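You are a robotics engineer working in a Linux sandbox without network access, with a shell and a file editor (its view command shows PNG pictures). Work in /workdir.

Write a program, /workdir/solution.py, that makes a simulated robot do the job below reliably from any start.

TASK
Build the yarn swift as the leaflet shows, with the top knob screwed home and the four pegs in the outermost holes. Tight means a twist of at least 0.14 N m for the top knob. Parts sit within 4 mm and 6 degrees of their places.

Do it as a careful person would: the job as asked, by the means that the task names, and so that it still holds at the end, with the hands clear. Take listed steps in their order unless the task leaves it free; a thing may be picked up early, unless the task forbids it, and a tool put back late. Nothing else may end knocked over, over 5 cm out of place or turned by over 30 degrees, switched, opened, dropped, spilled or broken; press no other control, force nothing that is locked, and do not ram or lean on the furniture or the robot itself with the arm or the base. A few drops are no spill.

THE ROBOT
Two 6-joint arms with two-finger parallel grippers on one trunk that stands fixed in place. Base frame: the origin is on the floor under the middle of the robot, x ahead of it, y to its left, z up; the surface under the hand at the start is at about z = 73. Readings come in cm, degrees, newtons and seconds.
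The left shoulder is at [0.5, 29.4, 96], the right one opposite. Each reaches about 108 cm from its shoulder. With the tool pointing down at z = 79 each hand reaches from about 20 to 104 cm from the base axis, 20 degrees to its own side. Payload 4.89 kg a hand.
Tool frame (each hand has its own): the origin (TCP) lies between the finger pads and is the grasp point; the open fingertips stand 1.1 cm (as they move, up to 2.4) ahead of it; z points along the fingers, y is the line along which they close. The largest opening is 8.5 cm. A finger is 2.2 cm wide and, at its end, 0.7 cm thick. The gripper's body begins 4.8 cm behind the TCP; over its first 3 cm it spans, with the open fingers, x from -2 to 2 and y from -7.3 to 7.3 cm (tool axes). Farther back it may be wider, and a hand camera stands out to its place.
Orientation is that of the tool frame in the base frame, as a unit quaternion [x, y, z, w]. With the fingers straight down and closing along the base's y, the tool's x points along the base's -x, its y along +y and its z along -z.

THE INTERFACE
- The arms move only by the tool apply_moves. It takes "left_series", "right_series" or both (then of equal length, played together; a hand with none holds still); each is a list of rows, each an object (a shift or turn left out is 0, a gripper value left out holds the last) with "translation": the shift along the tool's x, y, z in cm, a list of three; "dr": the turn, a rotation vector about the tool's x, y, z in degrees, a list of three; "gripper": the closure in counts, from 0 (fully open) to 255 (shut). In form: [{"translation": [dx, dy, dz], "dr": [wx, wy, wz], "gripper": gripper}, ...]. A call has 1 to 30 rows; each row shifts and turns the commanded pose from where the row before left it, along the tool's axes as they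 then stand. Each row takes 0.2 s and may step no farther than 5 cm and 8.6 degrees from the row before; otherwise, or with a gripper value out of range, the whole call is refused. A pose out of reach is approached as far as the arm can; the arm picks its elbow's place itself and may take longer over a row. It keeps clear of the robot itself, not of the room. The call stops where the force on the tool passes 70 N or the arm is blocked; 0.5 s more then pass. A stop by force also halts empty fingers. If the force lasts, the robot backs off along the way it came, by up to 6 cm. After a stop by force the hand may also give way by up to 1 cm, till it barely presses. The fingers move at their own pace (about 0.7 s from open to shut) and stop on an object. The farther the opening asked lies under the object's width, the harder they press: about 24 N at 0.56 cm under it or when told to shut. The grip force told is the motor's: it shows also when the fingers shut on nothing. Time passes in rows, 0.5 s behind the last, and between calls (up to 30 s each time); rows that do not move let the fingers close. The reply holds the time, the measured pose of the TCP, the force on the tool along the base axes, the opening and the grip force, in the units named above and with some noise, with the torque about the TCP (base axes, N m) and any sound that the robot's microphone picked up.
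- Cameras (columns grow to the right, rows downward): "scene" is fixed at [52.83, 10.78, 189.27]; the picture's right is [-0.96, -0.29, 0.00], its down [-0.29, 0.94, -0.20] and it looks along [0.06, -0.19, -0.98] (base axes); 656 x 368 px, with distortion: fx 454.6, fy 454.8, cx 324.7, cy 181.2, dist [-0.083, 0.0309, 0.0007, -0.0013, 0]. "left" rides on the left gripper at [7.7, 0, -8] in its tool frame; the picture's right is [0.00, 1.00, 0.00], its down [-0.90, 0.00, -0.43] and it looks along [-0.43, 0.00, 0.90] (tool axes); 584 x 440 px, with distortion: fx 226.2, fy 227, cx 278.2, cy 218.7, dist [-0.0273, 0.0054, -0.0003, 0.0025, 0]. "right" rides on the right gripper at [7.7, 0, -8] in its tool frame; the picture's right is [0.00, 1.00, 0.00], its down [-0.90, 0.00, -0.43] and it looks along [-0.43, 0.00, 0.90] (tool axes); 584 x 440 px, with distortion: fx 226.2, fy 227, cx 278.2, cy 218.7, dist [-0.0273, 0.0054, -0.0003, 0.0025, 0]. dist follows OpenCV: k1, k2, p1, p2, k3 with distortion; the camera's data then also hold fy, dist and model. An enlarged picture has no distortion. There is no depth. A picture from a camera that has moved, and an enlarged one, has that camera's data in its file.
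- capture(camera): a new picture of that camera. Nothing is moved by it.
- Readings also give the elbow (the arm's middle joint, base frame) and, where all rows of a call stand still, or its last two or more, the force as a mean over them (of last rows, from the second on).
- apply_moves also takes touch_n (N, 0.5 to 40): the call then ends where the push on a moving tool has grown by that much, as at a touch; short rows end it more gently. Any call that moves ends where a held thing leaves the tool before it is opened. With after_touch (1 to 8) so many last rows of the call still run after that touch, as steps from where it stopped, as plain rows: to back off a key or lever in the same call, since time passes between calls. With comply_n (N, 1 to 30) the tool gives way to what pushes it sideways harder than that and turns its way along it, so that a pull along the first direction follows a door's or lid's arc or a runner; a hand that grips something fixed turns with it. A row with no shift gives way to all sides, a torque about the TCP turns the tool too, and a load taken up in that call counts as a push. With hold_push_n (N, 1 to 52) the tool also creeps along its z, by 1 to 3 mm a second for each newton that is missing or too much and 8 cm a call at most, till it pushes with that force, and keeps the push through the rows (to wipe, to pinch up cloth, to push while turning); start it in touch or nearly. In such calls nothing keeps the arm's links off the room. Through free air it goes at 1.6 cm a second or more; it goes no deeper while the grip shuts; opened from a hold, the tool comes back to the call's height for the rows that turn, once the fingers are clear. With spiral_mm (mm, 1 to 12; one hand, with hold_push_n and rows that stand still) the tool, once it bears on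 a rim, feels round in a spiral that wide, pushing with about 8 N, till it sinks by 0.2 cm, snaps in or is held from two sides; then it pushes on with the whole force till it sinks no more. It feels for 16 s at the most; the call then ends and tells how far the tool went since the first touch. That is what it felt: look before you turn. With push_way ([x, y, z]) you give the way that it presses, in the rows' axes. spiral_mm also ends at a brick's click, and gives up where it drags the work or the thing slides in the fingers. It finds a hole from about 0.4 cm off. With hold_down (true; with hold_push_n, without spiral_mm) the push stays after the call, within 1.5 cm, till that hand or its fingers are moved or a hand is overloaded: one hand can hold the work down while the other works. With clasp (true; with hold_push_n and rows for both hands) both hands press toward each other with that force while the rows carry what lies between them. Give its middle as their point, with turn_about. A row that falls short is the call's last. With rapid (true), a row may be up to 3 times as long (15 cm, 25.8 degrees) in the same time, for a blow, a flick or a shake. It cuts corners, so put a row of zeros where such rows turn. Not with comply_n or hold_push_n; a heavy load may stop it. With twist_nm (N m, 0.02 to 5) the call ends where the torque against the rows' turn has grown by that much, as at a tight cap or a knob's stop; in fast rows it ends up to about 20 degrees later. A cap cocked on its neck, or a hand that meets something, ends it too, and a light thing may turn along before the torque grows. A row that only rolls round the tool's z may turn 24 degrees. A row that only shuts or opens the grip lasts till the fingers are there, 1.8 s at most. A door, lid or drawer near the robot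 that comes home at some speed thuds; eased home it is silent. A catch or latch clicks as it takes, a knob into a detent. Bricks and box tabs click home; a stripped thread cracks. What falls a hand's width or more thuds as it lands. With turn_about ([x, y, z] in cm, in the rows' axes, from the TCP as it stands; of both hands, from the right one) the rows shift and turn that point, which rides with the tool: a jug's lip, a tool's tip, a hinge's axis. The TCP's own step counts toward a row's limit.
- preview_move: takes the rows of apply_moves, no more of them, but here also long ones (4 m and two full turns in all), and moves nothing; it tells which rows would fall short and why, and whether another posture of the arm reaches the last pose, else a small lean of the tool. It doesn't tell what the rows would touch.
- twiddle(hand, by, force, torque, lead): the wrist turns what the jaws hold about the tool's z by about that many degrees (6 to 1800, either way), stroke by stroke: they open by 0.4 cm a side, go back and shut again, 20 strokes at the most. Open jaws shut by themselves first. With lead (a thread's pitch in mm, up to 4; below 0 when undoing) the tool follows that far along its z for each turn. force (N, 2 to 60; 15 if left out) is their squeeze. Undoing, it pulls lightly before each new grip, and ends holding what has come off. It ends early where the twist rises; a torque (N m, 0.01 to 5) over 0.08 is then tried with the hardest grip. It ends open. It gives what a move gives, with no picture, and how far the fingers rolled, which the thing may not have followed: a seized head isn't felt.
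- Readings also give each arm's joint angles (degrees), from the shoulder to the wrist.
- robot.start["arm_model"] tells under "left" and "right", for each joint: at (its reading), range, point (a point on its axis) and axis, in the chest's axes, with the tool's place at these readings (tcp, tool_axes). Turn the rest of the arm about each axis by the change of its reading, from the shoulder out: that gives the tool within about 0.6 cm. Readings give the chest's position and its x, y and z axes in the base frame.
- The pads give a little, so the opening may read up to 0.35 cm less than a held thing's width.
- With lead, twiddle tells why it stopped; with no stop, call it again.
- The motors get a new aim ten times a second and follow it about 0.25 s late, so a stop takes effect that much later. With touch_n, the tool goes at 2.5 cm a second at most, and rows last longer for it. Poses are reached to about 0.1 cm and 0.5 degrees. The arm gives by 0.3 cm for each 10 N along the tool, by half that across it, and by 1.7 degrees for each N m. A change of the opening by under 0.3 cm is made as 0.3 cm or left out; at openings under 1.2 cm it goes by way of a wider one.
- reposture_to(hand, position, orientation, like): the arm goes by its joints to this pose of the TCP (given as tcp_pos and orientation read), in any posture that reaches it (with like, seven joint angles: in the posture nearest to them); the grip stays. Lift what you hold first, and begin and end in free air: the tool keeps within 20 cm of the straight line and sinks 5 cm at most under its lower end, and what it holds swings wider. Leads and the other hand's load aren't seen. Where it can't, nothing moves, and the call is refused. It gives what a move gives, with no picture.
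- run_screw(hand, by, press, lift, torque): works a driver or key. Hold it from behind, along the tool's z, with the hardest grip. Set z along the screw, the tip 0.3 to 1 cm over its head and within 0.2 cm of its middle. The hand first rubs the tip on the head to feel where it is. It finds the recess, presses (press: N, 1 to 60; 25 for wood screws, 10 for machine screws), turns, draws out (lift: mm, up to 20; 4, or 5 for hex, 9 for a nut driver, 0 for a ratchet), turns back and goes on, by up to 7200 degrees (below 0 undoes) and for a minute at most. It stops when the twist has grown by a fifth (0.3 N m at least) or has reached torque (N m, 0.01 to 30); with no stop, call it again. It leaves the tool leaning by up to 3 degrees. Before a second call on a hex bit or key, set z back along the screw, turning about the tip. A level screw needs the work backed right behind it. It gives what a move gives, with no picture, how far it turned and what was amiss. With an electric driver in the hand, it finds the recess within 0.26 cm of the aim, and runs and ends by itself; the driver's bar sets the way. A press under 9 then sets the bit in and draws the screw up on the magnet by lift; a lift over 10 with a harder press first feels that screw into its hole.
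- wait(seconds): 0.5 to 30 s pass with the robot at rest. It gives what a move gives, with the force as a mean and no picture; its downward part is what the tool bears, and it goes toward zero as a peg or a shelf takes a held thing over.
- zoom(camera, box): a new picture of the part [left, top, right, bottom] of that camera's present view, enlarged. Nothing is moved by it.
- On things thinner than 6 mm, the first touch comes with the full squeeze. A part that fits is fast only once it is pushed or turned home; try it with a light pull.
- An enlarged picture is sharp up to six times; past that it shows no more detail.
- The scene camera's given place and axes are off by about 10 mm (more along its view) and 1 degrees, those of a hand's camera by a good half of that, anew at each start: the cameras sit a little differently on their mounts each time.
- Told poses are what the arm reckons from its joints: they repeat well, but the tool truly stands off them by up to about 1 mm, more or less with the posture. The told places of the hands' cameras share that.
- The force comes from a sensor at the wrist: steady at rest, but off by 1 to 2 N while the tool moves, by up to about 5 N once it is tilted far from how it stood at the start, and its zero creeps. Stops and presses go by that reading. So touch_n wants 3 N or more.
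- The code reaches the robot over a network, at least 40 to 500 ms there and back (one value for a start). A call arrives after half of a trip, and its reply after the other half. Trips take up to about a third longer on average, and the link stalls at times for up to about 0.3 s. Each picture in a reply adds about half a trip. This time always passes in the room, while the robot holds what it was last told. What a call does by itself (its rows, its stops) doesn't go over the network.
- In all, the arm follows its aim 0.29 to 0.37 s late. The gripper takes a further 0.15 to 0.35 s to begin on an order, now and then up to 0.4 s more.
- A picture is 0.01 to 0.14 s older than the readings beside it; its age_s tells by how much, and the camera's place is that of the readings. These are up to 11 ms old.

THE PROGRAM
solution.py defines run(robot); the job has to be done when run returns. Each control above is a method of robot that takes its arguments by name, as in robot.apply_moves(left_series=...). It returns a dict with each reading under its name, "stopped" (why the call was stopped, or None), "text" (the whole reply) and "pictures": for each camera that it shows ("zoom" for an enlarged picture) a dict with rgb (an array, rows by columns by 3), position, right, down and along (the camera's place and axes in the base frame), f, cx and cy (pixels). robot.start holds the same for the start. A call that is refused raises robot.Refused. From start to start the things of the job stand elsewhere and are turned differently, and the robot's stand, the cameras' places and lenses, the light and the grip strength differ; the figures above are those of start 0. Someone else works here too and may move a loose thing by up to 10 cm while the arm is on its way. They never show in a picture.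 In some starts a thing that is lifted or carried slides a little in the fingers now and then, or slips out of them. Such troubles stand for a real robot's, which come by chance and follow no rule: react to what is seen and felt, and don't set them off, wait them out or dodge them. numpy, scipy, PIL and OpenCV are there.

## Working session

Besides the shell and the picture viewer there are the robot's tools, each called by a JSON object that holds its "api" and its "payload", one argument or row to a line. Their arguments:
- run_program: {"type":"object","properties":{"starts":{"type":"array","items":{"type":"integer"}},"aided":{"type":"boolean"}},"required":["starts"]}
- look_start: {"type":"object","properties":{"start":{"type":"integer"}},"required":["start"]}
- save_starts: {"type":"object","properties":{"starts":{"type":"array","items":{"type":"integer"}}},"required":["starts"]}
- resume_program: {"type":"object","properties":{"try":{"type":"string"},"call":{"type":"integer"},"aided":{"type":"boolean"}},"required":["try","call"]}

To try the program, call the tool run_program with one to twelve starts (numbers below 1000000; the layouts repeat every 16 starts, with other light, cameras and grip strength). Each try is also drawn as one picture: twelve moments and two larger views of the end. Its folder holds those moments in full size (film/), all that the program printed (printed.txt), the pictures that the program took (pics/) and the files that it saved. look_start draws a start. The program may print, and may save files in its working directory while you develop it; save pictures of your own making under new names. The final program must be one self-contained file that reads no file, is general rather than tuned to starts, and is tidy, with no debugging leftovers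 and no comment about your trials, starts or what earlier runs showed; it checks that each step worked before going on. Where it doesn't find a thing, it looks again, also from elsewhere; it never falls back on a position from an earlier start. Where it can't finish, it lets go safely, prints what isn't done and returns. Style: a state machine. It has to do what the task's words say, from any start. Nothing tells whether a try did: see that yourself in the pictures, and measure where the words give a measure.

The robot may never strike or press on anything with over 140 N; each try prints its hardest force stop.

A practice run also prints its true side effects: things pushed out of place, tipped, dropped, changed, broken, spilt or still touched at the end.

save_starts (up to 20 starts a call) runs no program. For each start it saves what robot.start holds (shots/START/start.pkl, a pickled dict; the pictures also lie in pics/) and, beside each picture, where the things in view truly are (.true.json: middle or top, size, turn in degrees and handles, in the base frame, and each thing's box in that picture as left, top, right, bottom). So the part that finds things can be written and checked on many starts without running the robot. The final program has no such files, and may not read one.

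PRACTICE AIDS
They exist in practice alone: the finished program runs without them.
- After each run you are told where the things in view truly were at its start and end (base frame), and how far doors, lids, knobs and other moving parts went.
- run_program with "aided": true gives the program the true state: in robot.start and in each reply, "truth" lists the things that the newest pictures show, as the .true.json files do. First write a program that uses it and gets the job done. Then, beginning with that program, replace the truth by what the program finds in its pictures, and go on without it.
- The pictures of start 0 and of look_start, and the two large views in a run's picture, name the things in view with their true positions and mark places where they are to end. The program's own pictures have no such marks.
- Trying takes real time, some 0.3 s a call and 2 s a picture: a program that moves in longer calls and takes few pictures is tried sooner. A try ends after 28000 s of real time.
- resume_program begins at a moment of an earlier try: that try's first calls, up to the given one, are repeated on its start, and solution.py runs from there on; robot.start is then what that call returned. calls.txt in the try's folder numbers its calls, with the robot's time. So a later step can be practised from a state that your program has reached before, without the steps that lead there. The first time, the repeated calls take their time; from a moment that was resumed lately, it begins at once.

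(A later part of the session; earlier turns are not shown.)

{"api": "run_program", "payload": {
  "starts": [112,113,114,116,117,119,120,122,124,125,126,127],
  "aided": true
}}

```text
start 112: the program ran to its end; ended at 2591 s after 706 calls; force stops 0; side effects: none; picture: runs/018_start112/film.png
truly, at the start (base frame, cm): swift foot middle [74.1, -0.8, 76.8], turned -100.0 degrees; cross foot middle [45.8, -23.4, 74.9], turned -43.0 degrees; spacer middle [43.7, -30.2, 74.9], turned 37.0 degrees; brass washer middle [40.7, -25.9, 74.9], turned -133.0 degrees; swift arm middle [94.2, 11.3, 75.5], turned -48.0 degrees; swift arm middle [99.2, 15.7, 75.5], turned -48.0 degrees; yarn peg middle [29.3, -22.8, 79.7], turned -133.0 degrees; yarn peg middle [33.7, -26.9, 79.7], turned -133.0 degrees; yarn peg middle [38.1, -31.0, 79.7], turned -133.0 degrees; yarn peg middle [42.5, -35.1, 79.7], turned -133.0 degrees; top knob middle [51.2, -40.5, 75.2], turned 48.0 degrees; parts board middle [41.8, -27.6, 74.3], turned -133.0 degrees; leaflet middle [84.2, -35.9, 86.3], turned -139.0 degrees
truly, at the end (base frame, cm): swift foot middle [72.1, 1.2, 76.8], turned -100.0 degrees; cross foot middle [72.0, 1.2, 74.1], turned -10.0 degrees; spacer middle [72.0, 1.2, 76.3], turned 43.0 degrees; brass washer middle [72.1, 1.2, 77.6], turned -109.0 degrees; swift arm middle [72.0, 1.2, 78.7], turned -58.0 degrees; swift arm middle [81.2, 16.0, 75.8], turned -95.0 degrees; yarn peg middle [29.3, -22.9, 79.7], turned -133.0 degrees; yarn peg middle [33.7, -27.0, 79.7], turned -133.0 degrees; yarn peg middle [38.1, -31.1, 79.7], turned -133.0 degrees; yarn peg middle [42.5, -35.1, 79.7], turned -133.0 degrees; top knob middle [51.3, -40.5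, 75.2], turned 48.0 degrees
Setback in search: the upper arm was not found.
Setback in search: the upper arm was not found.
Setback in search: the upper arm was not found.
Setback in search: the upper arm was not found.
Not done: upper arm, knob, peg in the lower arm, peg in the lower arm, peg in the upper arm, peg in the upper arm.
t 2591 calls 707 cpu 1026

start 113: the program ran to its end; ended at 1753 s after 835 calls; force stops 0; side effects: none; picture: runs/018_start113/film.png
truly, at the start (base frame, cm): swift foot middle [73.2, 18.2, 76.8], turned -14.0 degrees; cross foot middle [69.5, -16.2, 74.9], turned 0.0 degrees; spacer middle [52.9, -18.4, 74.7], turned -20.0 degrees; brass washer middle [67.5, -21.5, 74.9], turned -90.0 degrees; swift arm middle [70.1, 38.3, 75.5], turned 1.0 degrees; swift arm middle [75.0, 46.8, 75.5], turned 0.0 degrees; yarn peg middle [57.0, -27.0, 79.7], turned -90.0 degrees; yarn peg middle [63.0, -27.0, 79.7], turned -90.0 degrees; yarn peg middle [69.0, -27.0, 79.7], turned -90.0 degrees; yarn peg middle [75.0, -27.0, 79.7], turned -90.0 degrees; top knob middle [85.4, -26.7, 75.2], turned 46.0 degrees; parts board middle [75.0, 43.5, 73.8], turned -90.0 degrees; parts board middle [69.5, -22.0, 74.3], turned -90.0 degrees; leaflet middle [107.5, 11.0, 86.3], turned -90.0 degrees
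truly, at the end (base frame, cm): swift foot middle [69.1, 14.2, 76.8], turned -15.0 degrees; cross foot middle [69.1, 14.2, 74.1], turned -105.0 degrees; spacer middle [69.1, 14.2, 76.3], turned -62.0 degrees; swift arm middle [69.0, 14.2, 78.7], turned 31.0 degrees; swift arm middle [69.0, 14.2, 78.7], turned -59.0 degrees; yarn peg middle [79.0, -2.6, 83.7], turned -90.0 degrees; yarn peg middle [85.8, 24.2, 83.7], turned -90.0 degrees; yarn peg middle [52.3, 4.2, 83.7], turned -90.0 degrees; yarn peg middle [59.1, 30.9, 83.7], turned 37.0 degrees; top knob middle [69.1, 14.2, 81.1], turned 51.0 degrees
Setback in check: the peg in the upper arm is not on the swift.
The yarn swift is built.
t 1753 calls 836 cpu 224

start 114: the program ran to its end; ended at 1337 s after 656 calls; force stops 0; side effects: none; picture: runs/018_start114/film.png
truly, at the start (base frame, cm): swift foot middle [75.5, 18.3, 76.8], turned 155.0 degrees; cross foot middle [48.4, -6.0, 74.9], turned -43.0 degrees; spacer middle [36.2, -3.0, 74.9], turned -133.0 degrees; brass washer middle [43.3, -8.6, 74.9], turned -133.0 degrees; swift arm middle [89.9, 30.8, 75.5], turned -62.0 degrees; swift arm middle [95.7, 33.9, 75.5], turned -62.0 degrees; yarn peg middle [31.9, -5.5, 79.7], turned -133.0 degrees; yarn peg middle [36.3, -9.6, 79.7], turned -133.0 degrees; yarn peg middle [40.7, -13.6, 79.7], turned -133.0 degrees; yarn peg middle [45.1, -17.7, 79.7], turned -133.0 degrees; top knob middle [53.1, -26.2, 74.9], turned -156.0 degrees; parts board middle [44.4, -10.3, 74.3], turned -133.0 degrees; parts board middle [92.8, 32.3, 73.8], turned -152.0 degrees; leaflet middle [83.0, -21.0, 86.3], turned -123.0 degrees
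truly, at the end (base frame, cm): swift foot middle [73.5, 20.4, 76.8], turned 141.0 degrees; cross foot middle [73.5, 20.4, 74.1], turned -130.0 degrees; spacer middle [73.5, 20.3, 76.3], turned -130.0 degrees; swift arm middle [73.5, 20.3, 78.7], turned 5.0 degrees; swift arm middle [73.5, 20.4, 78.7], turned -85.0 degrees; yarn peg middle [31.9, -5.5, 79.7], turned -133.0 degrees; yarn peg middle [93.1, 22.1, 84.9], turned -113.0 degrees; yarn peg middle [54.6, 18.5, 85.0], turned -117.0 degrees; yarn peg middle [45.1, -17.7, 79.7], turned -133.0 degrees; top knob middle [73.5, 20.4, 81.1], turned 147.0 degrees
Setback in press: the peg in the lower arm is not where it was.
Setback in place: the lower arm is not where it was.
Setback in search: the lower arm is not where it was.
Setback in search: the lower arm is not where it was.
Setback in search: the lower arm is not where it was.
Setback in search: the lower arm is not where it was.
Setback in search: the lower arm is not where it was.
Not done: foot, peg in the lower arm, peg in the lower arm, peg in the upper arm, peg in the upper arm.
t 1337 calls 657 cpu 167

start 116: the program ran to its end; ended at 3856 s after 1467 calls; force stops 0; side effects: none; picture: runs/018_start116/film.png
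truly, at the start (base frame, cm): swift foot middle [61.9, -4.8, 76.8], turned 47.0 degrees; cross foot middle [48.3, -14.6, 74.9], turned -45.0 degrees; spacer middle [36.3, -11.1, 74.9], turned -135.0 degrees; brass washer middle [43.1, -17.0, 74.9], turned -135.0 degrees; swift arm middle [94.5, 24.2, 75.5], turned -38.0 degrees; swift arm middle [98.6, 29.4, 75.5], turned -38.0 degrees; yarn peg middle [31.8, -13.4, 79.7], turned -135.0 degrees; yarn peg middle [36.1, -17.7, 79.7], turned -135.0 degrees; yarn peg middle [40.3, -21.9, 79.7], turned -135.0 degrees; yarn peg middle [44.5, -26.2, 79.7], turned -135.0 degrees; top knob middle [50.5, -34.6, 75.2], turned 170.0 degrees; leaflet middle [86.4, -24.3, 86.3], turned -139.0 degrees; parts board middle [44.2, -18.7, 74.3], turned -135.0 degrees
truly, at the end (base frame, cm): swift foot middle [60.1, -2.7, 76.8], turned 42.0 degrees; cross foot middle [60.0, -2.6, 74.1], turned -48.0 degrees; spacer middle [60.0, -2.7, 76.3], turned 173.0 degrees; brass washer middle [60.0, -2.6, 77.6], turned -137.0 degrees; swift arm middle [60.1, -2.7, 78.7], turned -93.0 degrees; swift arm middle [93.4, 19.7, 74.9], turned -77.0 degrees; yarn peg middle [31.8, -13.4, 79.7], turned -135.0 degrees; yarn peg middle [36.0, -17.7, 79.7], turned -135.0 degrees; yarn peg middle [40.3, -21.9, 79.7], turned -135.0 degrees; yarn peg middle [44.5, -26.1, 79.7], turned -135.0 degrees; top knob middle [50.4, -34.6, 75.2], turned 170.0 degrees
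Setback in check: the spacer is not on the swift.
Setback in search: the upper arm was not found.
Setback in search: the upper arm was not found.
Setback in search: the upper arm was not found.
Setback in search: the upper arm was not found.
Not done: upper arm, knob, peg in the lower arm, peg in the lower arm, peg in the upper arm, peg in the upper arm.
t 3856 calls 1468 cpu 1131

start 117: the program ran to its end; ended at 1705 s after 600 calls; force stops 0; side effects: none; picture: runs/018_start117/film.png
truly, at the start (base frame, cm): swift foot middle [67.4, 5.3, 76.8], turned -68.0 degrees; cross foot middle [50.5, -5.6, 74.9], turned -51.0 degrees; spacer middle [38.4, 6.2, 74.6], turned -175.0 degrees; brass washer middle [45.2, -7.4, 74.9], turned -141.0 degrees; swift arm middle [88.5, 30.8, 75.5], turned -59.0 degrees; swift arm middle [94.2, 34.3, 75.5], turned -59.0 degrees; yarn peg middle [34.3, -2.7, 79.7], turned -141.0 degrees; yarn peg middle [38.1, -7.4, 79.7], turned -141.0 degrees; yarn peg middle [41.8, -12.0, 79.7], turned -141.0 degrees; yarn peg middle [45.6, -16.7, 79.7], turned -141.0 degrees; top knob middle [49.3, -22.2, 75.2], turned 166.0 degrees; parts board middle [46.0, -9.2, 74.3], turned -141.0 degrees; leaflet middle [87.2, -13.9, 86.3], turned -128.0 degrees; parts board middle [91.4, 32.6, 73.8], turned -149.0 degrees
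truly, at the end (base frame, cm): swift foot middle [57.6, 13.3, 76.8], turned -43.0 degrees; cross foot middle [56.0, 12.8, 76.2], turned -132.0 degrees; spacer middle [38.4, 6.2, 74.6], turned -175.0 degrees; brass washer middle [45.2, -7.4, 74.9], turned -141.0 degrees; swift arm middle [88.5, 30.8, 75.5], turned -59.0 degrees; swift arm middle [94.2, 34.3, 75.5], turned -59.0 degrees; yarn peg middle [34.3, -2.7, 79.7], turned -141.0 degrees; yarn peg middle [38.1, -7.4, 79.7], turned -141.0 degrees; yarn peg middle [41.8, -12.0, 79.7], turned -141.0 degrees; yarn peg middle [45.6, -16.7, 79.7], turned -141.0 degrees; top knob middle [49.3, -22.2, 75.2], turned 166.0 degrees
Setback in check: the foot is not where it was.
Setback in pick: the cross foot is not where it was.
Setback in search: the cross foot was not found.
Setback in search: the cross foot was not found.
Setback in pick: the fingers missed the cross foot.
Not done: cross foot, spacer, washer, lower arm, upper arm, knob, peg in the lower arm, peg in the lower arm, peg in the upper arm, peg in the upper arm.
t 1705 calls 601 cpu 573

start 119: the program ran to its end; ended at 2082 s after 1106 calls; force stops 0; side effects: none; picture: runs/018_start119/film.png
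truly, at the start (base frame, cm): swift foot middle [71.7, -7.1, 76.8], turned -57.0 degrees; cross foot middle [46.9, -31.1, 74.9], turned -39.0 degrees; spacer middle [32.0, -25.7, 74.9], turned -35.0 degrees; brass washer middle [42.0, -34.0, 74.9], turned -129.0 degrees; swift arm middle [88.4, 6.0, 75.5], turned -35.0 degrees; swift arm middle [92.2, 11.4, 75.5], turned -35.0 degrees; yarn peg middle [30.4, -31.7, 79.7], turned -129.0 degrees; yarn peg middle [35.0, -35.5, 79.7], turned -129.0 degrees; yarn peg middle [39.7, -39.2, 79.7], turned -129.0 degrees; yarn peg middle [44.4, -43.0, 79.7], turned -129.0 degrees; top knob middle [50.1, -47.8, 75.2], turned -73.0 degrees; parts board middle [43.2, -35.6, 74.3], turned -129.0 degrees; leaflet middle [83.6, -38.1, 86.3], turned -131.0 degrees
truly, at the end (base frame, cm): swift foot middle [71.6, -7.1, 76.8], turned -57.0 degrees; cross foot middle [71.6, -7.1, 74.1], turned 33.0 degrees; spacer middle [71.6, -7.2, 76.3], turned -13.0 degrees; brass washer middle [71.6, -7.1, 77.6], turned -140.0 degrees; swift arm middle [71.6, -7.1, 78.7], turned -14.0 degrees; swift arm middle [71.6, -7.1, 78.7], turned -105.0 degrees; yarn peg middle [90.6, -11.8, 83.7], turned -179.0 degrees; yarn peg middle [52.7, -2.3, 83.7], turned -135.0 degrees; yarn peg middle [76.5, 11.8, 83.7], turned -48.0 degrees; yarn peg middle [66.9, -26.0, 83.7], turned -25.0 degrees; top knob middle [71.6, -7.1, 81.1], turned -61.0 degrees; parts board middle [43.2, -35.6, 74.3], turned -129.0 degrees
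Setback in place: the peg in the upper arm did not go home.
Setback in place: the peg in the upper arm did not go home.
Setback in place: the peg in the upper arm did not go home.
Setback in check: the peg in the upper arm is not on the swift.
Setback in place: the peg in the upper arm did not go home.
Setback in place: the peg in the upper arm did not go home.
Setback in place: the peg in the upper arm did not go home.
The yarn swift is built.
t 2082 calls 1107 cpu 459

start 120: the program ran to its end; ended at 951 s after 467 calls; force stops 0; side effects: none; picture: runs/018_start120/film.png
truly, at the start (base frame, cm): swift foot middle [75.3, -1.8, 76.8], turned -152.0 degrees; cross foot middle [48.3, -21.7, 74.9], turned -45.0 degrees; spacer middle [33.6, -28.7, 74.6], turned 139.0 degrees; brass washer middle [43.1, -24.0, 74.9], turned -135.0 degrees; swift arm middle [96.1, 15.8, 75.5], turned -30.0 degrees; swift arm middle [99.4, 21.5, 75.5], turned -30.0 degrees; yarn peg middle [31.8, -20.5, 79.7], turned -135.0 degrees; yarn peg middle [36.1, -24.7, 79.7], turned -135.0 degrees; yarn peg middle [40.3, -29.0, 79.7], turned -135.0 degrees; yarn peg middle [44.5, -33.2, 79.7], turned -135.0 degrees; top knob middle [54.9, -41.1, 74.8], turned 29.0 degrees; leaflet middle [81.7, -29.8, 86.3], turned -140.0 degrees; parts board middle [44.2, -25.8, 74.3], turned -135.0 degrees
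truly, at the end (base frame, cm): swift foot middle [69.4, 0.2, 76.8], turned -142.0 degrees; cross foot middle [69.4, 0.2, 74.1], turned -52.0 degrees; spacer middle [69.4, 0.2, 76.3], turned 147.0 degrees; brass washer middle [69.3, 0.3, 77.6], turned -137.0 degrees; swift arm middle [69.4, 0.2, 78.7], turned -97.0 degrees; swift arm middle [69.4, 0.2, 78.7], turned -7.0 degrees; yarn peg middle [31.8, -20.5, 79.7], turned -135.0 degrees; yarn peg middle [36.0, -24.7, 79.7], turned -135.0 degrees; yarn peg middle [40.3, -29.0, 79.7], turned -135.0 degrees; yarn peg middle [44.5, -33.2, 79.7], turned -135.0 degrees; top knob middle [54.9, -41.1, 74.8], turned 29.0 degrees
Setback in pick: the cross foot is not where it was.
Setback in pick: no hand can take the knob.
Setback in pick: no hand can take the knob.
Setback in pick: no hand can take the knob.
Setback in pick: no hand can take the knob.
Setback in pick: no hand can take the knob.
Not done: knob, peg in the lower arm, peg in the lower arm, peg in the upper arm, peg in the upper arm.
t 951 calls 468 cpu 121

start 122: the program ran to its end; ended at 1474 s after 773 calls; force stops 0; side effects: none; picture: runs/018_start122/film.png
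truly, at the start (base frame, cm): swift foot middle [58.4, -5.3, 76.8], turned 92.0 degrees; cross foot middle [44.7, -16.7, 74.9], turned -51.0 degrees; spacer middle [34.3, -14.3, 74.9], turned 41.0 degrees; brass washer middle [39.3, -18.5, 74.9], turned -141.0 degrees; swift arm middle [84.5, 17.2, 75.5], turned -31.0 degrees; swift arm middle [89.8, 20.7, 75.5], turned -32.0 degrees; yarn peg middle [28.4, -13.8, 79.7], turned -141.0 degrees; yarn peg middle [32.2, -18.5, 79.7], turned -141.0 degrees; yarn peg middle [35.9, -23.1, 79.7], turned -141.0 degrees; yarn peg middle [39.7, -27.8, 79.7], turned -141.0 degrees; top knob middle [43.4, -24.3, 75.2], turned 143.0 degrees; leaflet middle [81.5, -29.8, 86.3], turned -125.0 degrees; parts board middle [40.2, -20.4, 74.3], turned -141.0 degrees
truly, at the end (base frame, cm): swift foot middle [56.2, -1.3, 76.8], turned 81.0 degrees; cross foot middle [56.2, -1.3, 74.1], turned -9.0 degrees; spacer middle [56.2, -1.3, 76.3], turned 33.0 degrees; brass washer middle [56.2, -1.3, 77.6], turned -126.0 degrees; swift arm middle [56.2, -1.3, 78.7], turned -54.0 degrees; swift arm middle [56.2, -1.3, 78.7], turned 36.0 degrees; yarn peg middle [72.1, 10.1, 83.7], turned -135.0 degrees; yarn peg middle [67.7, -17.0, 83.7], turned -135.0 degrees; yarn peg middle [44.7, 14.5, 83.7], turned -135.0 degrees; yarn peg middle [40.5, -12.8, 83.7], turned -135.0 degrees; top knob middle [56.2, -1.3, 81.1], turned 158.0 degrees
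The yarn swift is built.
t 1474 calls 774 cpu 116

start 124: the program ran to its end; ended at 3480 s after 1109 calls; force stops 0; side effects: none; picture: runs/018_start124/film.png
truly, at the start (base frame, cm): swift foot middle [68.4, 6.8, 76.8], turned 103.0 degrees; cross foot middle [59.2, -17.9, 74.6], turned -41.0 degrees; spacer middle [38.2, 5.0, 74.9], turned 118.0 degrees; brass washer middle [43.1, -8.4, 74.9], turned -139.0 degrees; swift arm middle [88.1, 27.7, 75.5], turned -31.0 degrees; swift arm middle [91.5, 33.4, 75.5], turned -31.0 degrees; yarn peg middle [32.0, -4.2, 79.7], turned -139.0 degrees; yarn peg middle [36.0, -8.7, 79.7], turned -139.0 degrees; yarn peg middle [39.9, -13.2, 79.7], turned -139.0 degrees; yarn peg middle [43.9, -17.7, 79.7], turned -139.0 degrees; top knob middle [50.8, -20.3, 75.2], turned -139.0 degrees; parts board middle [44.0, -10.3, 74.3], turned -139.0 degrees; parts board middle [89.8, 30.5, 73.8], turned -121.0 degrees
truly, at the end (base frame, cm): swift foot middle [66.4, 8.9, 76.8], turned 108.0 degrees; cross foot middle [66.4, 8.8, 74.1], turned 18.0 degrees; spacer middle [66.5, 8.9, 76.3], turned 107.0 degrees; brass washer middle [66.4, 8.9, 77.6], turned -44.0 degrees; swift arm middle [66.4, 8.9, 78.7], turned -27.0 degrees; swift arm middle [66.4, 8.9, 78.7], turned -117.0 degrees; yarn peg middle [83.7, 0.0, 83.7], turned -140.0 degrees; yarn peg middle [76.1, 25.0, 74.2], turned -18.0 degrees; yarn peg middle [49.0, 17.9, 83.7], turned -138.0 degrees; yarn peg middle [43.9, -17.6, 79.7], turned -139.0 degrees; top knob middle [66.4, 8.9, 81.1], turned -127.0 degrees
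Setback in check: the spacer is not on the swift.
Setback in place: the peg in the upper arm did not go home.
Setback in check: the peg in the upper arm is not on the swift.
Setback in search: the peg in the upper arm was not found.
Setback in search: the peg in the upper arm was not found.
Not done: peg in the upper arm, peg in the upper arm.
t 3480 calls 1110 cpu 3540

start 125: the program ran to its end; ended at 1658 s after 875 calls; force stops 0; side effects: none; picture: runs/018_start125/film.png
truly, at the start (base frame, cm): swift foot middle [49.0, 50.9, 76.8], turned -141.0 degrees; cross foot middle [45.5, 15.1, 74.9], turned -5.0 degrees; spacer middle [28.1, 10.5, 74.6], turned 83.0 degrees; brass washer middle [43.1, 10.0, 74.9], turned -95.0 degrees; swift arm middle [52.4, 74.5, 75.5], turned 5.0 degrees; swift arm middle [51.9, 81.1, 75.5], turned 5.0 degrees; yarn peg middle [32.1, 5.4, 79.7], turned -95.0 degrees; yarn peg middle [38.1, 4.9, 79.7], turned -95.0 degrees; yarn peg middle [44.1, 4.3, 79.7], turned -95.0 degrees; yarn peg middle [50.1, 3.8, 79.7], turned -95.0 degrees; top knob middle [60.8, -1.3, 74.9], turned 171.0 degrees; parts board middle [45.0, 9.3, 74.3], turned -95.0 degrees
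truly, at the end (base frame, cm): swift foot middle [43.0, 52.9, 76.8], turned -141.0 degrees; cross foot middle [43.0, 52.9, 74.1], turned -52.0 degrees; spacer middle [43.0, 52.9, 76.3], turned 67.0 degrees; brass washer middle [43.0, 52.9, 77.6], turned 108.0 degrees; swift arm middle [42.9, 53.0, 78.7], turned -87.0 degrees; swift arm middle [42.9, 53.0, 78.7], turned 3.0 degrees; yarn peg middle [32.1, 5.4, 79.7], turned -95.0 degrees; yarn peg middle [50.0, 3.8, 79.8], turned -110.0 degrees; yarn peg middle [44.1, 33.5, 83.7], turned -91.0 degrees; yarn peg middle [41.8, 72.4, 83.7], turned -91.0 degrees; top knob middle [43.0, 52.9, 81.1], turned -168.0 degrees; parts board middle [52.2, 77.8, 73.8], turned -85.0 degrees
Setback in tighten: the foot is not where it was.
Setback in place: the peg in the upper arm did not go home.
Setback in place: the peg in the upper arm did not go home.
Setback in place: the peg in the upper arm did not go home.
Setback in place: the peg in the upper arm did not go home.
Setback in place: the peg in the upper arm did not go home.
Not done: peg in the upper arm, peg in the upper arm.
t 1658 calls 876 cpu 120

start 126: the program ran to its end; ended at 1219 s after 541 calls; force stops 0; side effects: none; picture: runs/018_start126/film.png
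truly, at the start (base frame, cm): swift foot middle [70.5, -1.0, 76.8], turned -48.0 degrees; cross foot middle [47.8, -11.2, 74.8], turned 124.0 degrees; spacer middle [59.7, -33.8, 74.7], turned 139.0 degrees; brass washer middle [46.7, -20.5, 74.9], turned -135.0 degrees; swift arm middle [92.6, 18.0, 75.5], turned -48.0 degrees; swift arm middle [97.5, 22.4, 75.5], turned -48.0 degrees; yarn peg middle [35.4, -17.0, 79.7], turned -135.0 degrees; yarn peg middle [39.6, -21.2, 79.7], turned -135.0 degrees; yarn peg middle [43.8, -25.5, 79.7], turned -135.0 degrees; yarn peg middle [48.1, -29.7, 79.7], turned -135.0 degrees; top knob middle [57.7, -24.9, 75.2], turned -54.0 degrees; parts board middle [47.7, -22.3, 74.3], turned -135.0 degrees
truly, at the end (base frame, cm): swift foot middle [70.5, -0.9, 76.8], turned -48.0 degrees; cross foot middle [70.5, -1.0, 74.1], turned 42.0 degrees; spacer middle [70.6, -0.9, 76.3], turned -35.0 degrees; brass washer middle [70.6, -0.9, 77.6], turned -46.0 degrees; swift arm middle [67.6, -1.9, 77.5], turned -92.0 degrees; swift arm middle [66.0, 6.5, 75.9], turned -104.0 degrees; yarn peg middle [35.5, -17.1, 79.7], turned -135.0 degrees; yarn peg middle [39.7, -21.3, 79.7], turned -135.0 degrees; yarn peg middle [44.0, -25.5, 79.7], turned -134.0 degrees; yarn peg middle [48.2, -29.7, 79.7], turned -135.0 degrees; top knob middle [58.2, -24.6, 75.2], turned -52.0 degrees
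Setback in pick: the cross foot is not where it was.
Setback in check: the cross foot is not in its place.
Setback in check: the upper arm is not in its place.
Setback in place: the lower arm is not where it was.
Setback in search: the lower arm is not where it was.
Setback in search: the lower arm is not where it was.
Setback in search: the lower arm is not where it was.
Setback in search: the foot is not where it was.
Setback in search: the lower arm is not where it was.
Not done: foot, upper arm, knob, peg in the lower arm, peg in the lower arm, peg in the upper arm, peg in the upper arm.
t 1219 calls 542 cpu 252

start 127: the program ran to its end; ended at 958 s after 438 calls; force stops 0; side effects: none; picture: runs/018_start127/film.png
truly, at the start (base frame, cm): swift foot middle [63.3, -7.8, 76.8], turned 146.0 degrees; cross foot middle [51.2, -28.1, 74.9], turned -49.0 degrees; spacer middle [33.8, -23.3, 74.9], turned 54.0 degrees; brass washer middle [44.0, -31.4, 74.9], turned -134.0 degrees; swift arm middle [100.7, 16.1, 73.9], turned -57.0 degrees; swift arm middle [92.8, 17.9, 75.5], turned -57.0 degrees; yarn peg middle [32.6, -28.0, 79.7], turned -134.0 degrees; yarn peg middle [36.9, -32.2, 79.7], turned -134.0 degrees; yarn peg middle [41.2, -36.4, 79.7], turned -134.0 degrees; yarn peg middle [45.5, -40.6, 79.7], turned -134.0 degrees; top knob middle [48.1, -36.6, 75.2], turned 117.0 degrees; parts board middle [45.0, -33.1, 74.3], turned -134.0 degrees
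truly, at the end (base frame, cm): swift foot middle [63.4, -7.8, 76.8], turned 146.0 degrees; cross foot middle [63.4, -7.8, 74.1], turned 56.0 degrees; spacer middle [63.4, -7.8, 76.3], turned 22.0 degrees; brass washer middle [63.4, -7.8, 77.6], turned 70.0 degrees; swift arm middle [59.9, -5.8, 76.1], turned 90.0 degrees; swift arm middle [78.2, 6.7, 73.9], turned -35.0 degrees; yarn peg middle [32.6, -27.4, 79.7], turned -134.0 degrees; yarn peg middle [36.9, -31.6, 79.7], turned -134.0 degrees; yarn peg middle [41.2, -35.8, 79.7], turned -134.0 degrees; yarn peg middle [45.5, -40.0, 79.7], turned -134.0 degrees; top knob middle [48.1, -36.2, 75.2], turned 117.0 degrees; parts board middle [45.0, -32.5, 74.3], turned -134.0 degrees
Setback in pick: the washer is not where it was.
Setback in check: the upper arm is not in its place.
Setback in place: the lower arm is not where it was.
Setback in search: the lower arm is not where it was.
Setback in search: the lower arm is not where it was.
Setback in search: the lower arm is not where it was.
Setback in search: the lower arm is not where it was.
Setback in search: the lower arm is not where it was.
Not done: foot, upper arm, knob, peg in the lower arm, peg in the lower arm, peg in the upper arm, peg in the upper arm.
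t 958 calls 439 cpu 113
```

```bash
cd /workdir && ls && wc -l src/*.py && ls dev && ls runs | tail -30
```

```text
dev
pics
runs
shots
solution.py
src
start0
  109 src/a_head.py
  276 src/b_shapes.py
  312 src/c_vision.py
  171 src/d_hand.py
  390 src/e_plan.py
  311 src/f_look.py
  404 src/g_build.py
 1973 total
both.sh
e1.py
e2.py
e3.py
e4.py
e5.py
e6.py
e7.py
e8.py
final.py
hook.py
lay.py
layouts.pkl
lib0.py
lib1.py
m.png
mk.sh
mkres.py
mock.py
mockdbg.py
mont.py
mounts.pkl
o_a.txt
o_b.txt
ov.py
ov0.png
ov1.png
replay.py
stress.py
sub.py
sv.py
t1.py
t10.py
t11.py
t12.py
t13.py
t14.py
t15.py
t16.py
t17.py
t18.py
t19.py
t2.py
t20.py
t21.py
t22.py
t23.py
t3.py
t4.py
t5.py
t6.py
t7.py
t8.py
t9.py
tr.sh
vt.py
014_start0
015_start0
015_start13
015_start4
015_start8
016_start0
017_start101
017_start102
017_start103
017_start105
017_start106
017_start107
017_start108
017_start110
017_start111
017_start97
017_start98
017_start99
018_start112
018_start113
018_start114
018_start116
018_start117
018_start119
018_start120
018_start122
018_start124
018_start125
018_start126
018_start127
```

```bash
cd /workdir && cat src/a_head.py src/b_shapes.py
```

```text
"""Builds a yarn swift from its parts, in the order of its leaflet.

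Every part is found by fitting the edges of its shape to enlarged pictures, is
measured again in the fingers, and is checked in its place before the next one.
Lengths are in cm, angles in degrees, and poses are 4 x 4 matrices.
"""
from collections import Counter
from contextlib import suppress
from copy import copy
from dataclasses import dataclass, field
from enum import Enum
from functools import cached_property, lru_cache
from itertools import islice, permutations, product

import cv2
import numpy as np
from scipy.spatial import KDTree
from scipy.spatial.transform import Rotation

TABLE = 73.0
UP = np.array([0.0, 0.0, 1.0])


class Setback(Exception):
    """A step went wrong in a way that a new attempt may put right."""


class Slip(Setback):
    """A held part has left the fingers."""


# ---------------------------------------------------------------- geometry

inv = np.linalg.inv
norm = np.linalg.norm


def unit(v):
    return v / np.maximum(norm(v, axis=-1, keepdims=True), 1e-9)


def wrap(angle, period=360.0):
    return (angle + period / 2) % period - period / 2


def lattice(*axes):
    return np.stack(np.meshgrid(*axes, indexing="ij"), -1).reshape(-1, len(axes)).astype(float)


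def frame(position=(0, 0, 0), axes=np.eye(3)):
    """A pose, or a stack of poses from a stack of positions or of axes."""
    stack = np.broadcast_shapes(np.shape(position)[:-1], np.shape(axes)[:-2])
    pose = np.tile(np.eye(4), (*stack, 1, 1))
    pose[..., :3, :3], pose[..., :3, 3] = axes, position
    return pose


def shift(x=0.0, y=0.0, z=0.0):
    return frame((x, y, z))


def turn(axis, angle):
    return frame(axes=Rotation.from_euler(axis, angle, degrees=True).as_matrix())


def apply(pose, points):
    """Points moved by a pose, or by each of a stack of poses."""
    points = np.asarray(points, float)
    offset = pose[..., None, :3, 3] if points.ndim > 1 else pose[..., :3, 3]
    return points @ np.swapaxes(pose[..., :3, :3], -1, -2) + offset


def bearing(vector):
    return np.degrees(np.arctan2(vector[..., 1], vector[..., 0]))


def heading(pose):
    return bearing(pose[..., :3, 0])


def lean(pose):
    """The angle between a pose's z axis and the vertical."""
    return np.degrees(np.arccos(np.clip(pose[..., 2, 2], -1, 1)))


def level(position, yaw):
    return frame(position) @ turn("z", yaw)


def levelled(pose):
    return level(pose[:3, 3], heading(pose))


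def gap(a, b):
    return norm(a[:3, 3] - b[:3, 3])


def tool_pose(position, yaw, pitch=0.0, roll=0.0):
    """Fingers down, camera side toward yaw; pitch swings the fingertips to that side."""
    angles = np.stack(np.broadcast_arrays(yaw, 180 + roll, pitch), -1)
    return frame(position, Rotation.from_euler("ZXY", angles, degrees=True).as_matrix())


def tool_angles(pose):
    flipped = Rotation.from_matrix(pose[:3, :3] * [1, -1, -1])
    yaw, roll, pitch = flipped.as_euler("ZXY", degrees=True)
    return np.array([yaw, -pitch, roll])


# ---------------------------------------------------------------- shapes

CONVEX, CONCAVE, ROUNDED = range(3)


class Edges:
    """Points on a shape's edges, each with its direction and its two faces' normals."""

    def __init__(self, rows):
        self.point, self.way, self.face_a, self.face_b, self.kind = map(np.array, zip(*rows))

    def facing(self, eyes):
        """Which points show as an edge from each eye, given in the shape's frame."""
        a, b = (eyes @ face.T > (face * self.point).sum(1) for face in (self.face_a, self.face_b))
        return np.where(self.kind == ROUNDED, a ^ b, np.where(self.kind == CONVEX, a | b, a & b))


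def line(start, end, face_a, face_b, kind, step):
    start, end = np.array(start, float), np.array(end, float)
    count = int(np.ceil(norm(end - start) / step))
    return [(start + (end - start) * (k + 0.5) / count, unit(end - start), face_a, face_b, kind)
            for k in range(count)]


def ring(centre, radius, face_a, face_b, kind, step):
    """A level circle; its faces' normals are given as (outward, upward)."""
    rows = []
    for angle in np.linspace(0, 2 * np.pi, int(max(8, 2 * np.pi * radius / step)), endpoint=False):
        out = np.array([np.cos(angle), np.sin(angle), 0.0])
        rows.append((centre + radius * out, np.cross(UP, out),
                     face_a[0] * out + face_a[1] * UP, face_b[0] * out + face_b[1] * UP, kind))
    return rows


def corners(profile):
    """A counter-clockwise outline as (corner, next, normal before, normal after, kind)."""
    profile = np.array(profile, float)
    ways = unit(np.roll(profile, -1, 0) - profile)
    normals = ways[:, ::-1] * [1, -1]
    for k, corner in enumerate(profile):
        kind = CONVEX if ways[k] @ normals[k - 1] < 0 else CONCAVE
        yield corner, profile[(k + 1) % len(profile)], normals[k - 1], normals[k], kind


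def box_distance(points, centre, half):
    x, y, z = (np.abs(points[..., k] - centre[k]) - half[k] for k in range(3))
    outside = np.sqrt(np.maximum(x, 0) ** 2 + np.maximum(y, 0) ** 2 + np.maximum(z, 0) ** 2)
    return outside + np.minimum(np.maximum(x, np.maximum(y, z)), 0)


class Shape:
    """A thing's form. A part's origin is the middle of its underside, as it lies in the swift.

    distance(points) is roughly the distance from it, below zero inside it, and
    hull holds points on it that stand for it when it is tested against others,
    which are to keep its berth. probes are points that show in its colour, step
    spaces its edge points, and blur is the slack with which it is first sought.
    The fingers take it at the height waist, with their tips depth beyond that,
    and find it between slim and width wide. telling(points) picks out the edge
    points that tell it from things like it.
    """

    berth = 0.0

    @cached_property
    def fine(self):
        return Edges(self.edge_rows(self.step))

    @cached_property
    def coarse(self):
        return Edges(self.edge_rows(3 * self.step))

    @cached_property
    def extent(self):
        return norm(self.hull, axis=1).max()


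class Lathe(Shape):
    """A turned part, given by its (radius, height) outline; soft corners show no line.

    Where its waist can't be got at, it may be taken at one of the heights on its shaft.
    """

    blur = 0.25

    def __init__(self, colour, profile, grip=(0, 0), shaft=(), soft=(), step=0.12):
        self.colour, self.profile, self.soft, self.step = colour, profile, soft, step
        self.waist, self.depth = grip
        self.waists = np.array([self.waist, *shaft])
        self.radius, self.height = np.max(profile, 0)
        self.wall = np.array(profile[1:-1] if profile[0][0] == 0 else profile[1:-2], float)
        self.width = 2 * self.radius
        self.slim = 2 * np.interp(self.waists, self.wall[:, 1], self.wall[:, 0]).min()
        self.hull = self.rings(np.union1d(self.wall[:, 1], np.arange(0, self.height)), 1.0, 8)
        self.probes = self.rings(self.height * np.array([0.3, 0.6, 0.9]), 0.6, 3)

    def rings(self, heights, share, count):
        radii = share * np.interp(heights, self.wall[:, 1], self.wall[:, 0])
        return np.array([(r * np.cos(a), r * np.sin(a), z) for r, z in zip(radii, heights)
                         for a in np.linspace(0, 2 * np.pi, count, endpoint=False)])

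    def edge_rows(self, step):
        rows = []
        sector = np.pi / int(np.clip(3.0 / step, 10, 24))
        for k, (corner, following, before, after, kind) in enumerate(corners(self.profile)):
            if corner[0] > 0:
                kind = ROUNDED if k in self.soft else kind
                rows += ring(corner[1] * UP, corner[0], before, after, kind, step)
            if after[0] > 0.3:
                for angle in np.arange(0, 2 * np.pi - sector / 2, sector):
                    out, left, right = (np.array([np.cos(a), np.sin(a), 0.0]) for a in
                                        (angle, angle - sector / 2, angle + sector / 2))
                    rows += line(corner[0] * out + corner[1] * UP,
                                 following[0] * out + following[1] * UP,
                                 after[0] * left + after[1] * UP,
                                 after[0] * right + after[1] * UP, ROUNDED, step)
        return rows

    def telling(self, points):
        return np.abs(points[:, 2] - self.height / 2) > self.height / 2 - 1.7

    def distance(self, points):
        radius, z = np.hypot(points[..., 0], points[..., 1]), points[..., 2]
        outside = radius - np.interp(z, self.wall[:, 1], self.wall[:, 0])
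        return np.maximum(outside, np.abs(z - self.height / 2) - self.height / 2)


class Bar(Shape):
    """A bar along x with holes and a lap notch in its top (notch = 1) or underside (-1)."""

    colour, step, blur, depth = "red", 0.3, 0.5, 1.1

    def __init__(self, size, notch, holes=(), post=None):
        self.notch, self.holes, self.post = notch, holes, post
        self.length, self.width, self.height = size
        self.radius, self.waist, self.slim = self.length / 2, self.height - 0.5, self.width
        self.hull = lattice(np.linspace(-self.radius, self.radius, int(self.length / 1.5)),
                            (-self.width / 2, self.width / 2), (0, self.height))
        if post:
            self.hull = np.vstack([self.hull, post.hull[::4]])
        self.probes = lattice(np.linspace(-0.85, 0.85, 12) * self.radius, [0], [self.height / 2])

    def edge_rows(self, step):
        end, side, top = self.radius, self.width / 2, self.height
        wall = [(side + NOTCH_PLAY + NOTCH_BEVEL, top), (side + NOTCH_PLAY, top - NOTCH_BEVEL),
                (side + NOTCH_PLAY, top / 2)]
        outline = [(-end, 0), (end, 0), (end, top), *wall, *[(-x, z) for x, z in wall[::-1]],
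                   (-end, top)]
        if self.notch < 0:
            outline = [(x, top - z) for x, z in outline[::-1]]
        rows = []
        for (x, z), (x2, z2), before, after, kind in corners(outline):
            before, after = (np.array([n[0], 0, n[1]]) for n in (before, after))
            rows += line((x, -side, z), (x, side, z), before, after, kind, step * 0.6)
            for y in (-side, side):
                rows += line((x, y, z), (x2, y, z2), after, np.array([0, y / side, 0]), CONVEX, step)
        for x, radius in self.holes:
            upper = top / 2 if x == 0 and self.notch > 0 else top
            lower = top / 2 if x == 0 and self.notch < 0 else 0
            rows += ring(np.array([x, 0, upper]), radius, (0, 1), (0, 1), CONVEX, step / 3)
            rows += ring(np.array([x, 0, lower]), radius, (0, -1), (0, -1), CONVEX, step / 3)
        return rows + (self.post.edge_rows(step / 2) if self.post else [])

    def telling(self, points):
        return np.abs(points[:, 0]) < 2.6

    def distance(self, points):
        half = np.array([self.length, self.width, self.height]) / 2
        notch = box_distance(points, (1 + self.notch) * half * UP,
                             (half[1] + NOTCH_BEVEL, 2 * half[1], half[2]))
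        distance = np.maximum(box_distance(points, half * UP, half), -notch)
        return np.minimum(distance, self.post.distance(points)) if self.post else distance


class Boxes(Shape):
    """Boxes, each (x from, x to, y from, y to, z from, z to), and their mirror images in y."""

    def __init__(self, boxes, spacing=2.5, berth=0.0):
        self.berth = berth
        spans = np.array(boxes, float).reshape(-1, 3, 2)
        self.centres, self.halves = spans.mean(2), np.ptp(spans, axis=2) / 2
        points = np.vstack([lattice(*[np.linspace(low, high, int((high - low) / spacing) + 2)
                                      for low, high in box]) for box in spans])
        self.hull = np.unique(np.vstack([points, points * [1, -1, 1]]), axis=0)

    def distance(self, points):
        folded = points.copy()
        folded[..., 1] = np.abs(folded[..., 1])
        return np.min([box_distance(folded, *box) for box in zip(self.centres, self.halves)], 0)


class Leaflet(Shape):
    """A sheet that leans back toward y on its stand; the origin is the middle of its lower edge."""

    step, berth = 0.8, 3.0
    radius, height, run, stand = 21.0, 26.5, 13.5, 19.5

    def __init__(self):
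        self.rise = np.array([0, self.run, self.height])
        self.face = unit(np.array([0, -self.height, self.run]))
        self.hull = self.sheet(np.linspace(-1, 1, 22), np.linspace(0, 1, 12))
        self.margin = self.sheet(np.linspace(-0.95, 0.95, 9), [0.04])
        self.print = self.sheet(np.linspace(-0.9, 0.9, 10), (0.15, 0.3, 0.45, 0.6))
        self.surround = np.vstack([lattice(np.linspace(-20, 20, 7), [-1.5], [0]),
                                   lattice((-23, 23), (1, 4), [0])])

    def sheet(self, across, up):
        return np.array([(x * self.radius, 0, 0) + t * self.rise for x, t in product(across, up)])

    def edge_rows(self, step):
        outline = self.sheet((-1, 1), (0, 1))[[0, 1, 3, 2]]
        return [row for start, end in zip(outline, np.roll(outline, 1, 0))
                for row in line(start, end, self.face, self.face, CONVEX, step)]

    def distance(self, points):
        half = np.array([self.radius, self.stand / 2, self.height / 2])
        return np.maximum(box_distance(points, half * [0, 1, 1], half), points @ self.face)


NOTCH_PLAY, NOTCH_BEVEL = 0.04, 0.155
AXLE_TOP, PEG_CIRCLE, TENON = 7.6, 19.5, 1.6
AXLE = Lathe("steel", [(0, 1.1), (0.4, 1.1), (0.4, 6.6), (0.3, 6.7), (0.3, 7.5), (0.22, AXLE_TOP),
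                       (0, AXLE_TOP)], soft=(1, 3, 4))
ARM_HOLES = [(0, 0.45)] + [(s * x, 0.54) for s in (-1, 1) for x in (12.5, 16.0, PEG_CIRCLE)]
FOOT = Bar((25, 4, 2.2), notch=1, post=AXLE)
CROSS = Bar((25, 4, 2.2), notch=-1, holes=[(0, 0.45)])
LOWER_ARM = Bar((42, 3, 1.8), notch=1, holes=ARM_HOLES)
UPPER_ARM = Bar((42, 3, 1.8), notch=-1, holes=ARM_HOLES)
ARMS = (LOWER_ARM, UPPER_ARM)
SPACER = Lathe("pale", [(0.45, 0), (1.7, 0), (1.7, 2.2), (0.57, 2.2), (0.45, 2.1)], (1.4, 0.9))
WASHER = Lathe("brass", [(0.43, 0), (1.57, 0), (1.57, 0.4), (0.55, 0.4), (0.43, 0.3)], (0.2, 0.32))
KNOB = Lathe("pale", [(0, 0), (1.5, 0), (1.5, 1.0), (1.8, 1.4), (1.8, 2.4), (1.3, 2.9), (0, 2.9)],
             (1.9, 0.9))
PEG = Lathe("pale", [(0, 0), (0.5, 0), (0.5, TENON), (0.75, TENON + 0.01), (0.75, 10.29), (1.0, 10.3),
                     (1.0, 10.9), (0.6, 11.5), (0, 11.5)], (10.6, 1.6), (6.0, 3.5), (6,), 0.16)
COLLAR = Lathe("pale", [(0, 0), (1.05, 0), (1.05, TENON), (0, TENON)])
SWEEP = Lathe(None, [(0, 4), (7.5, 4), (7.5, 9), (10.5, 10), (10.5, 18), (0, 18)])
LEAFLET = Leaflet()
WALL = Boxes([(0, 40, 0, 300, -100, 200)], spacing=1000, berth=3.0)


def fingertip(opening):
    """How far the fingertips stand ahead of the TCP."""
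    return np.sqrt(5.7 ** 2 - (opening / 2 - 0.5) ** 2) - 3.27


@lru_cache
def gripper(opening):
    """The fingers, and the rest of the gripper with its camera, in the tool's frame."""
    side, tip = opening / 2, fingertip(opening)
    fingers = Boxes([(-1.1, 1.1, side, side + 0.7, tip - 3.75, tip),
                     (-0.75, 0.75, side, side + 1.3, tip - 3.75, tip - 0.6)], spacing=1.2)
    body = Boxes([(-1.6, 1.6, side + 0.1, side + 3.2, tip - 5.6, tip - 3.75),
                  (-1.9, 1.9, side, max(side + 3.2, 6.7), -9.5, tip - 5.6),
                  (-1.9, 1.9, 0, 4, -10, -4.8), (-3.8, 3.8, 0, 3.8, -20, -10),
                  (-5.9, -3, 0, 2, -12.2, -8.3), (6, 10, 0, 1.6, -12, -8.3)])
    return fingers, body


def separation(shape, poses, things):
    """For each of a shape's poses, its least distance from the things, up to a few cm."""
    least = np.full(len(poses), 5.0)
    for other, pose in things:
        local = inv(pose) @ poses
        near = other.distance(local[:, :3, 3]) < shape.extent + other.berth + 5
        if near.any():
            distance = np.minimum(other.distance(apply(local[near], shape.hull)).min(1),
                                  shape.distance(apply(inv(local[near]), other.hull)).min(1))
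            least[near] = np.minimum(least[near], distance - other.berth)
    return least


def lowest(shape, poses):
    return apply(poses, shape.hull)[..., 2].min(-1)
```

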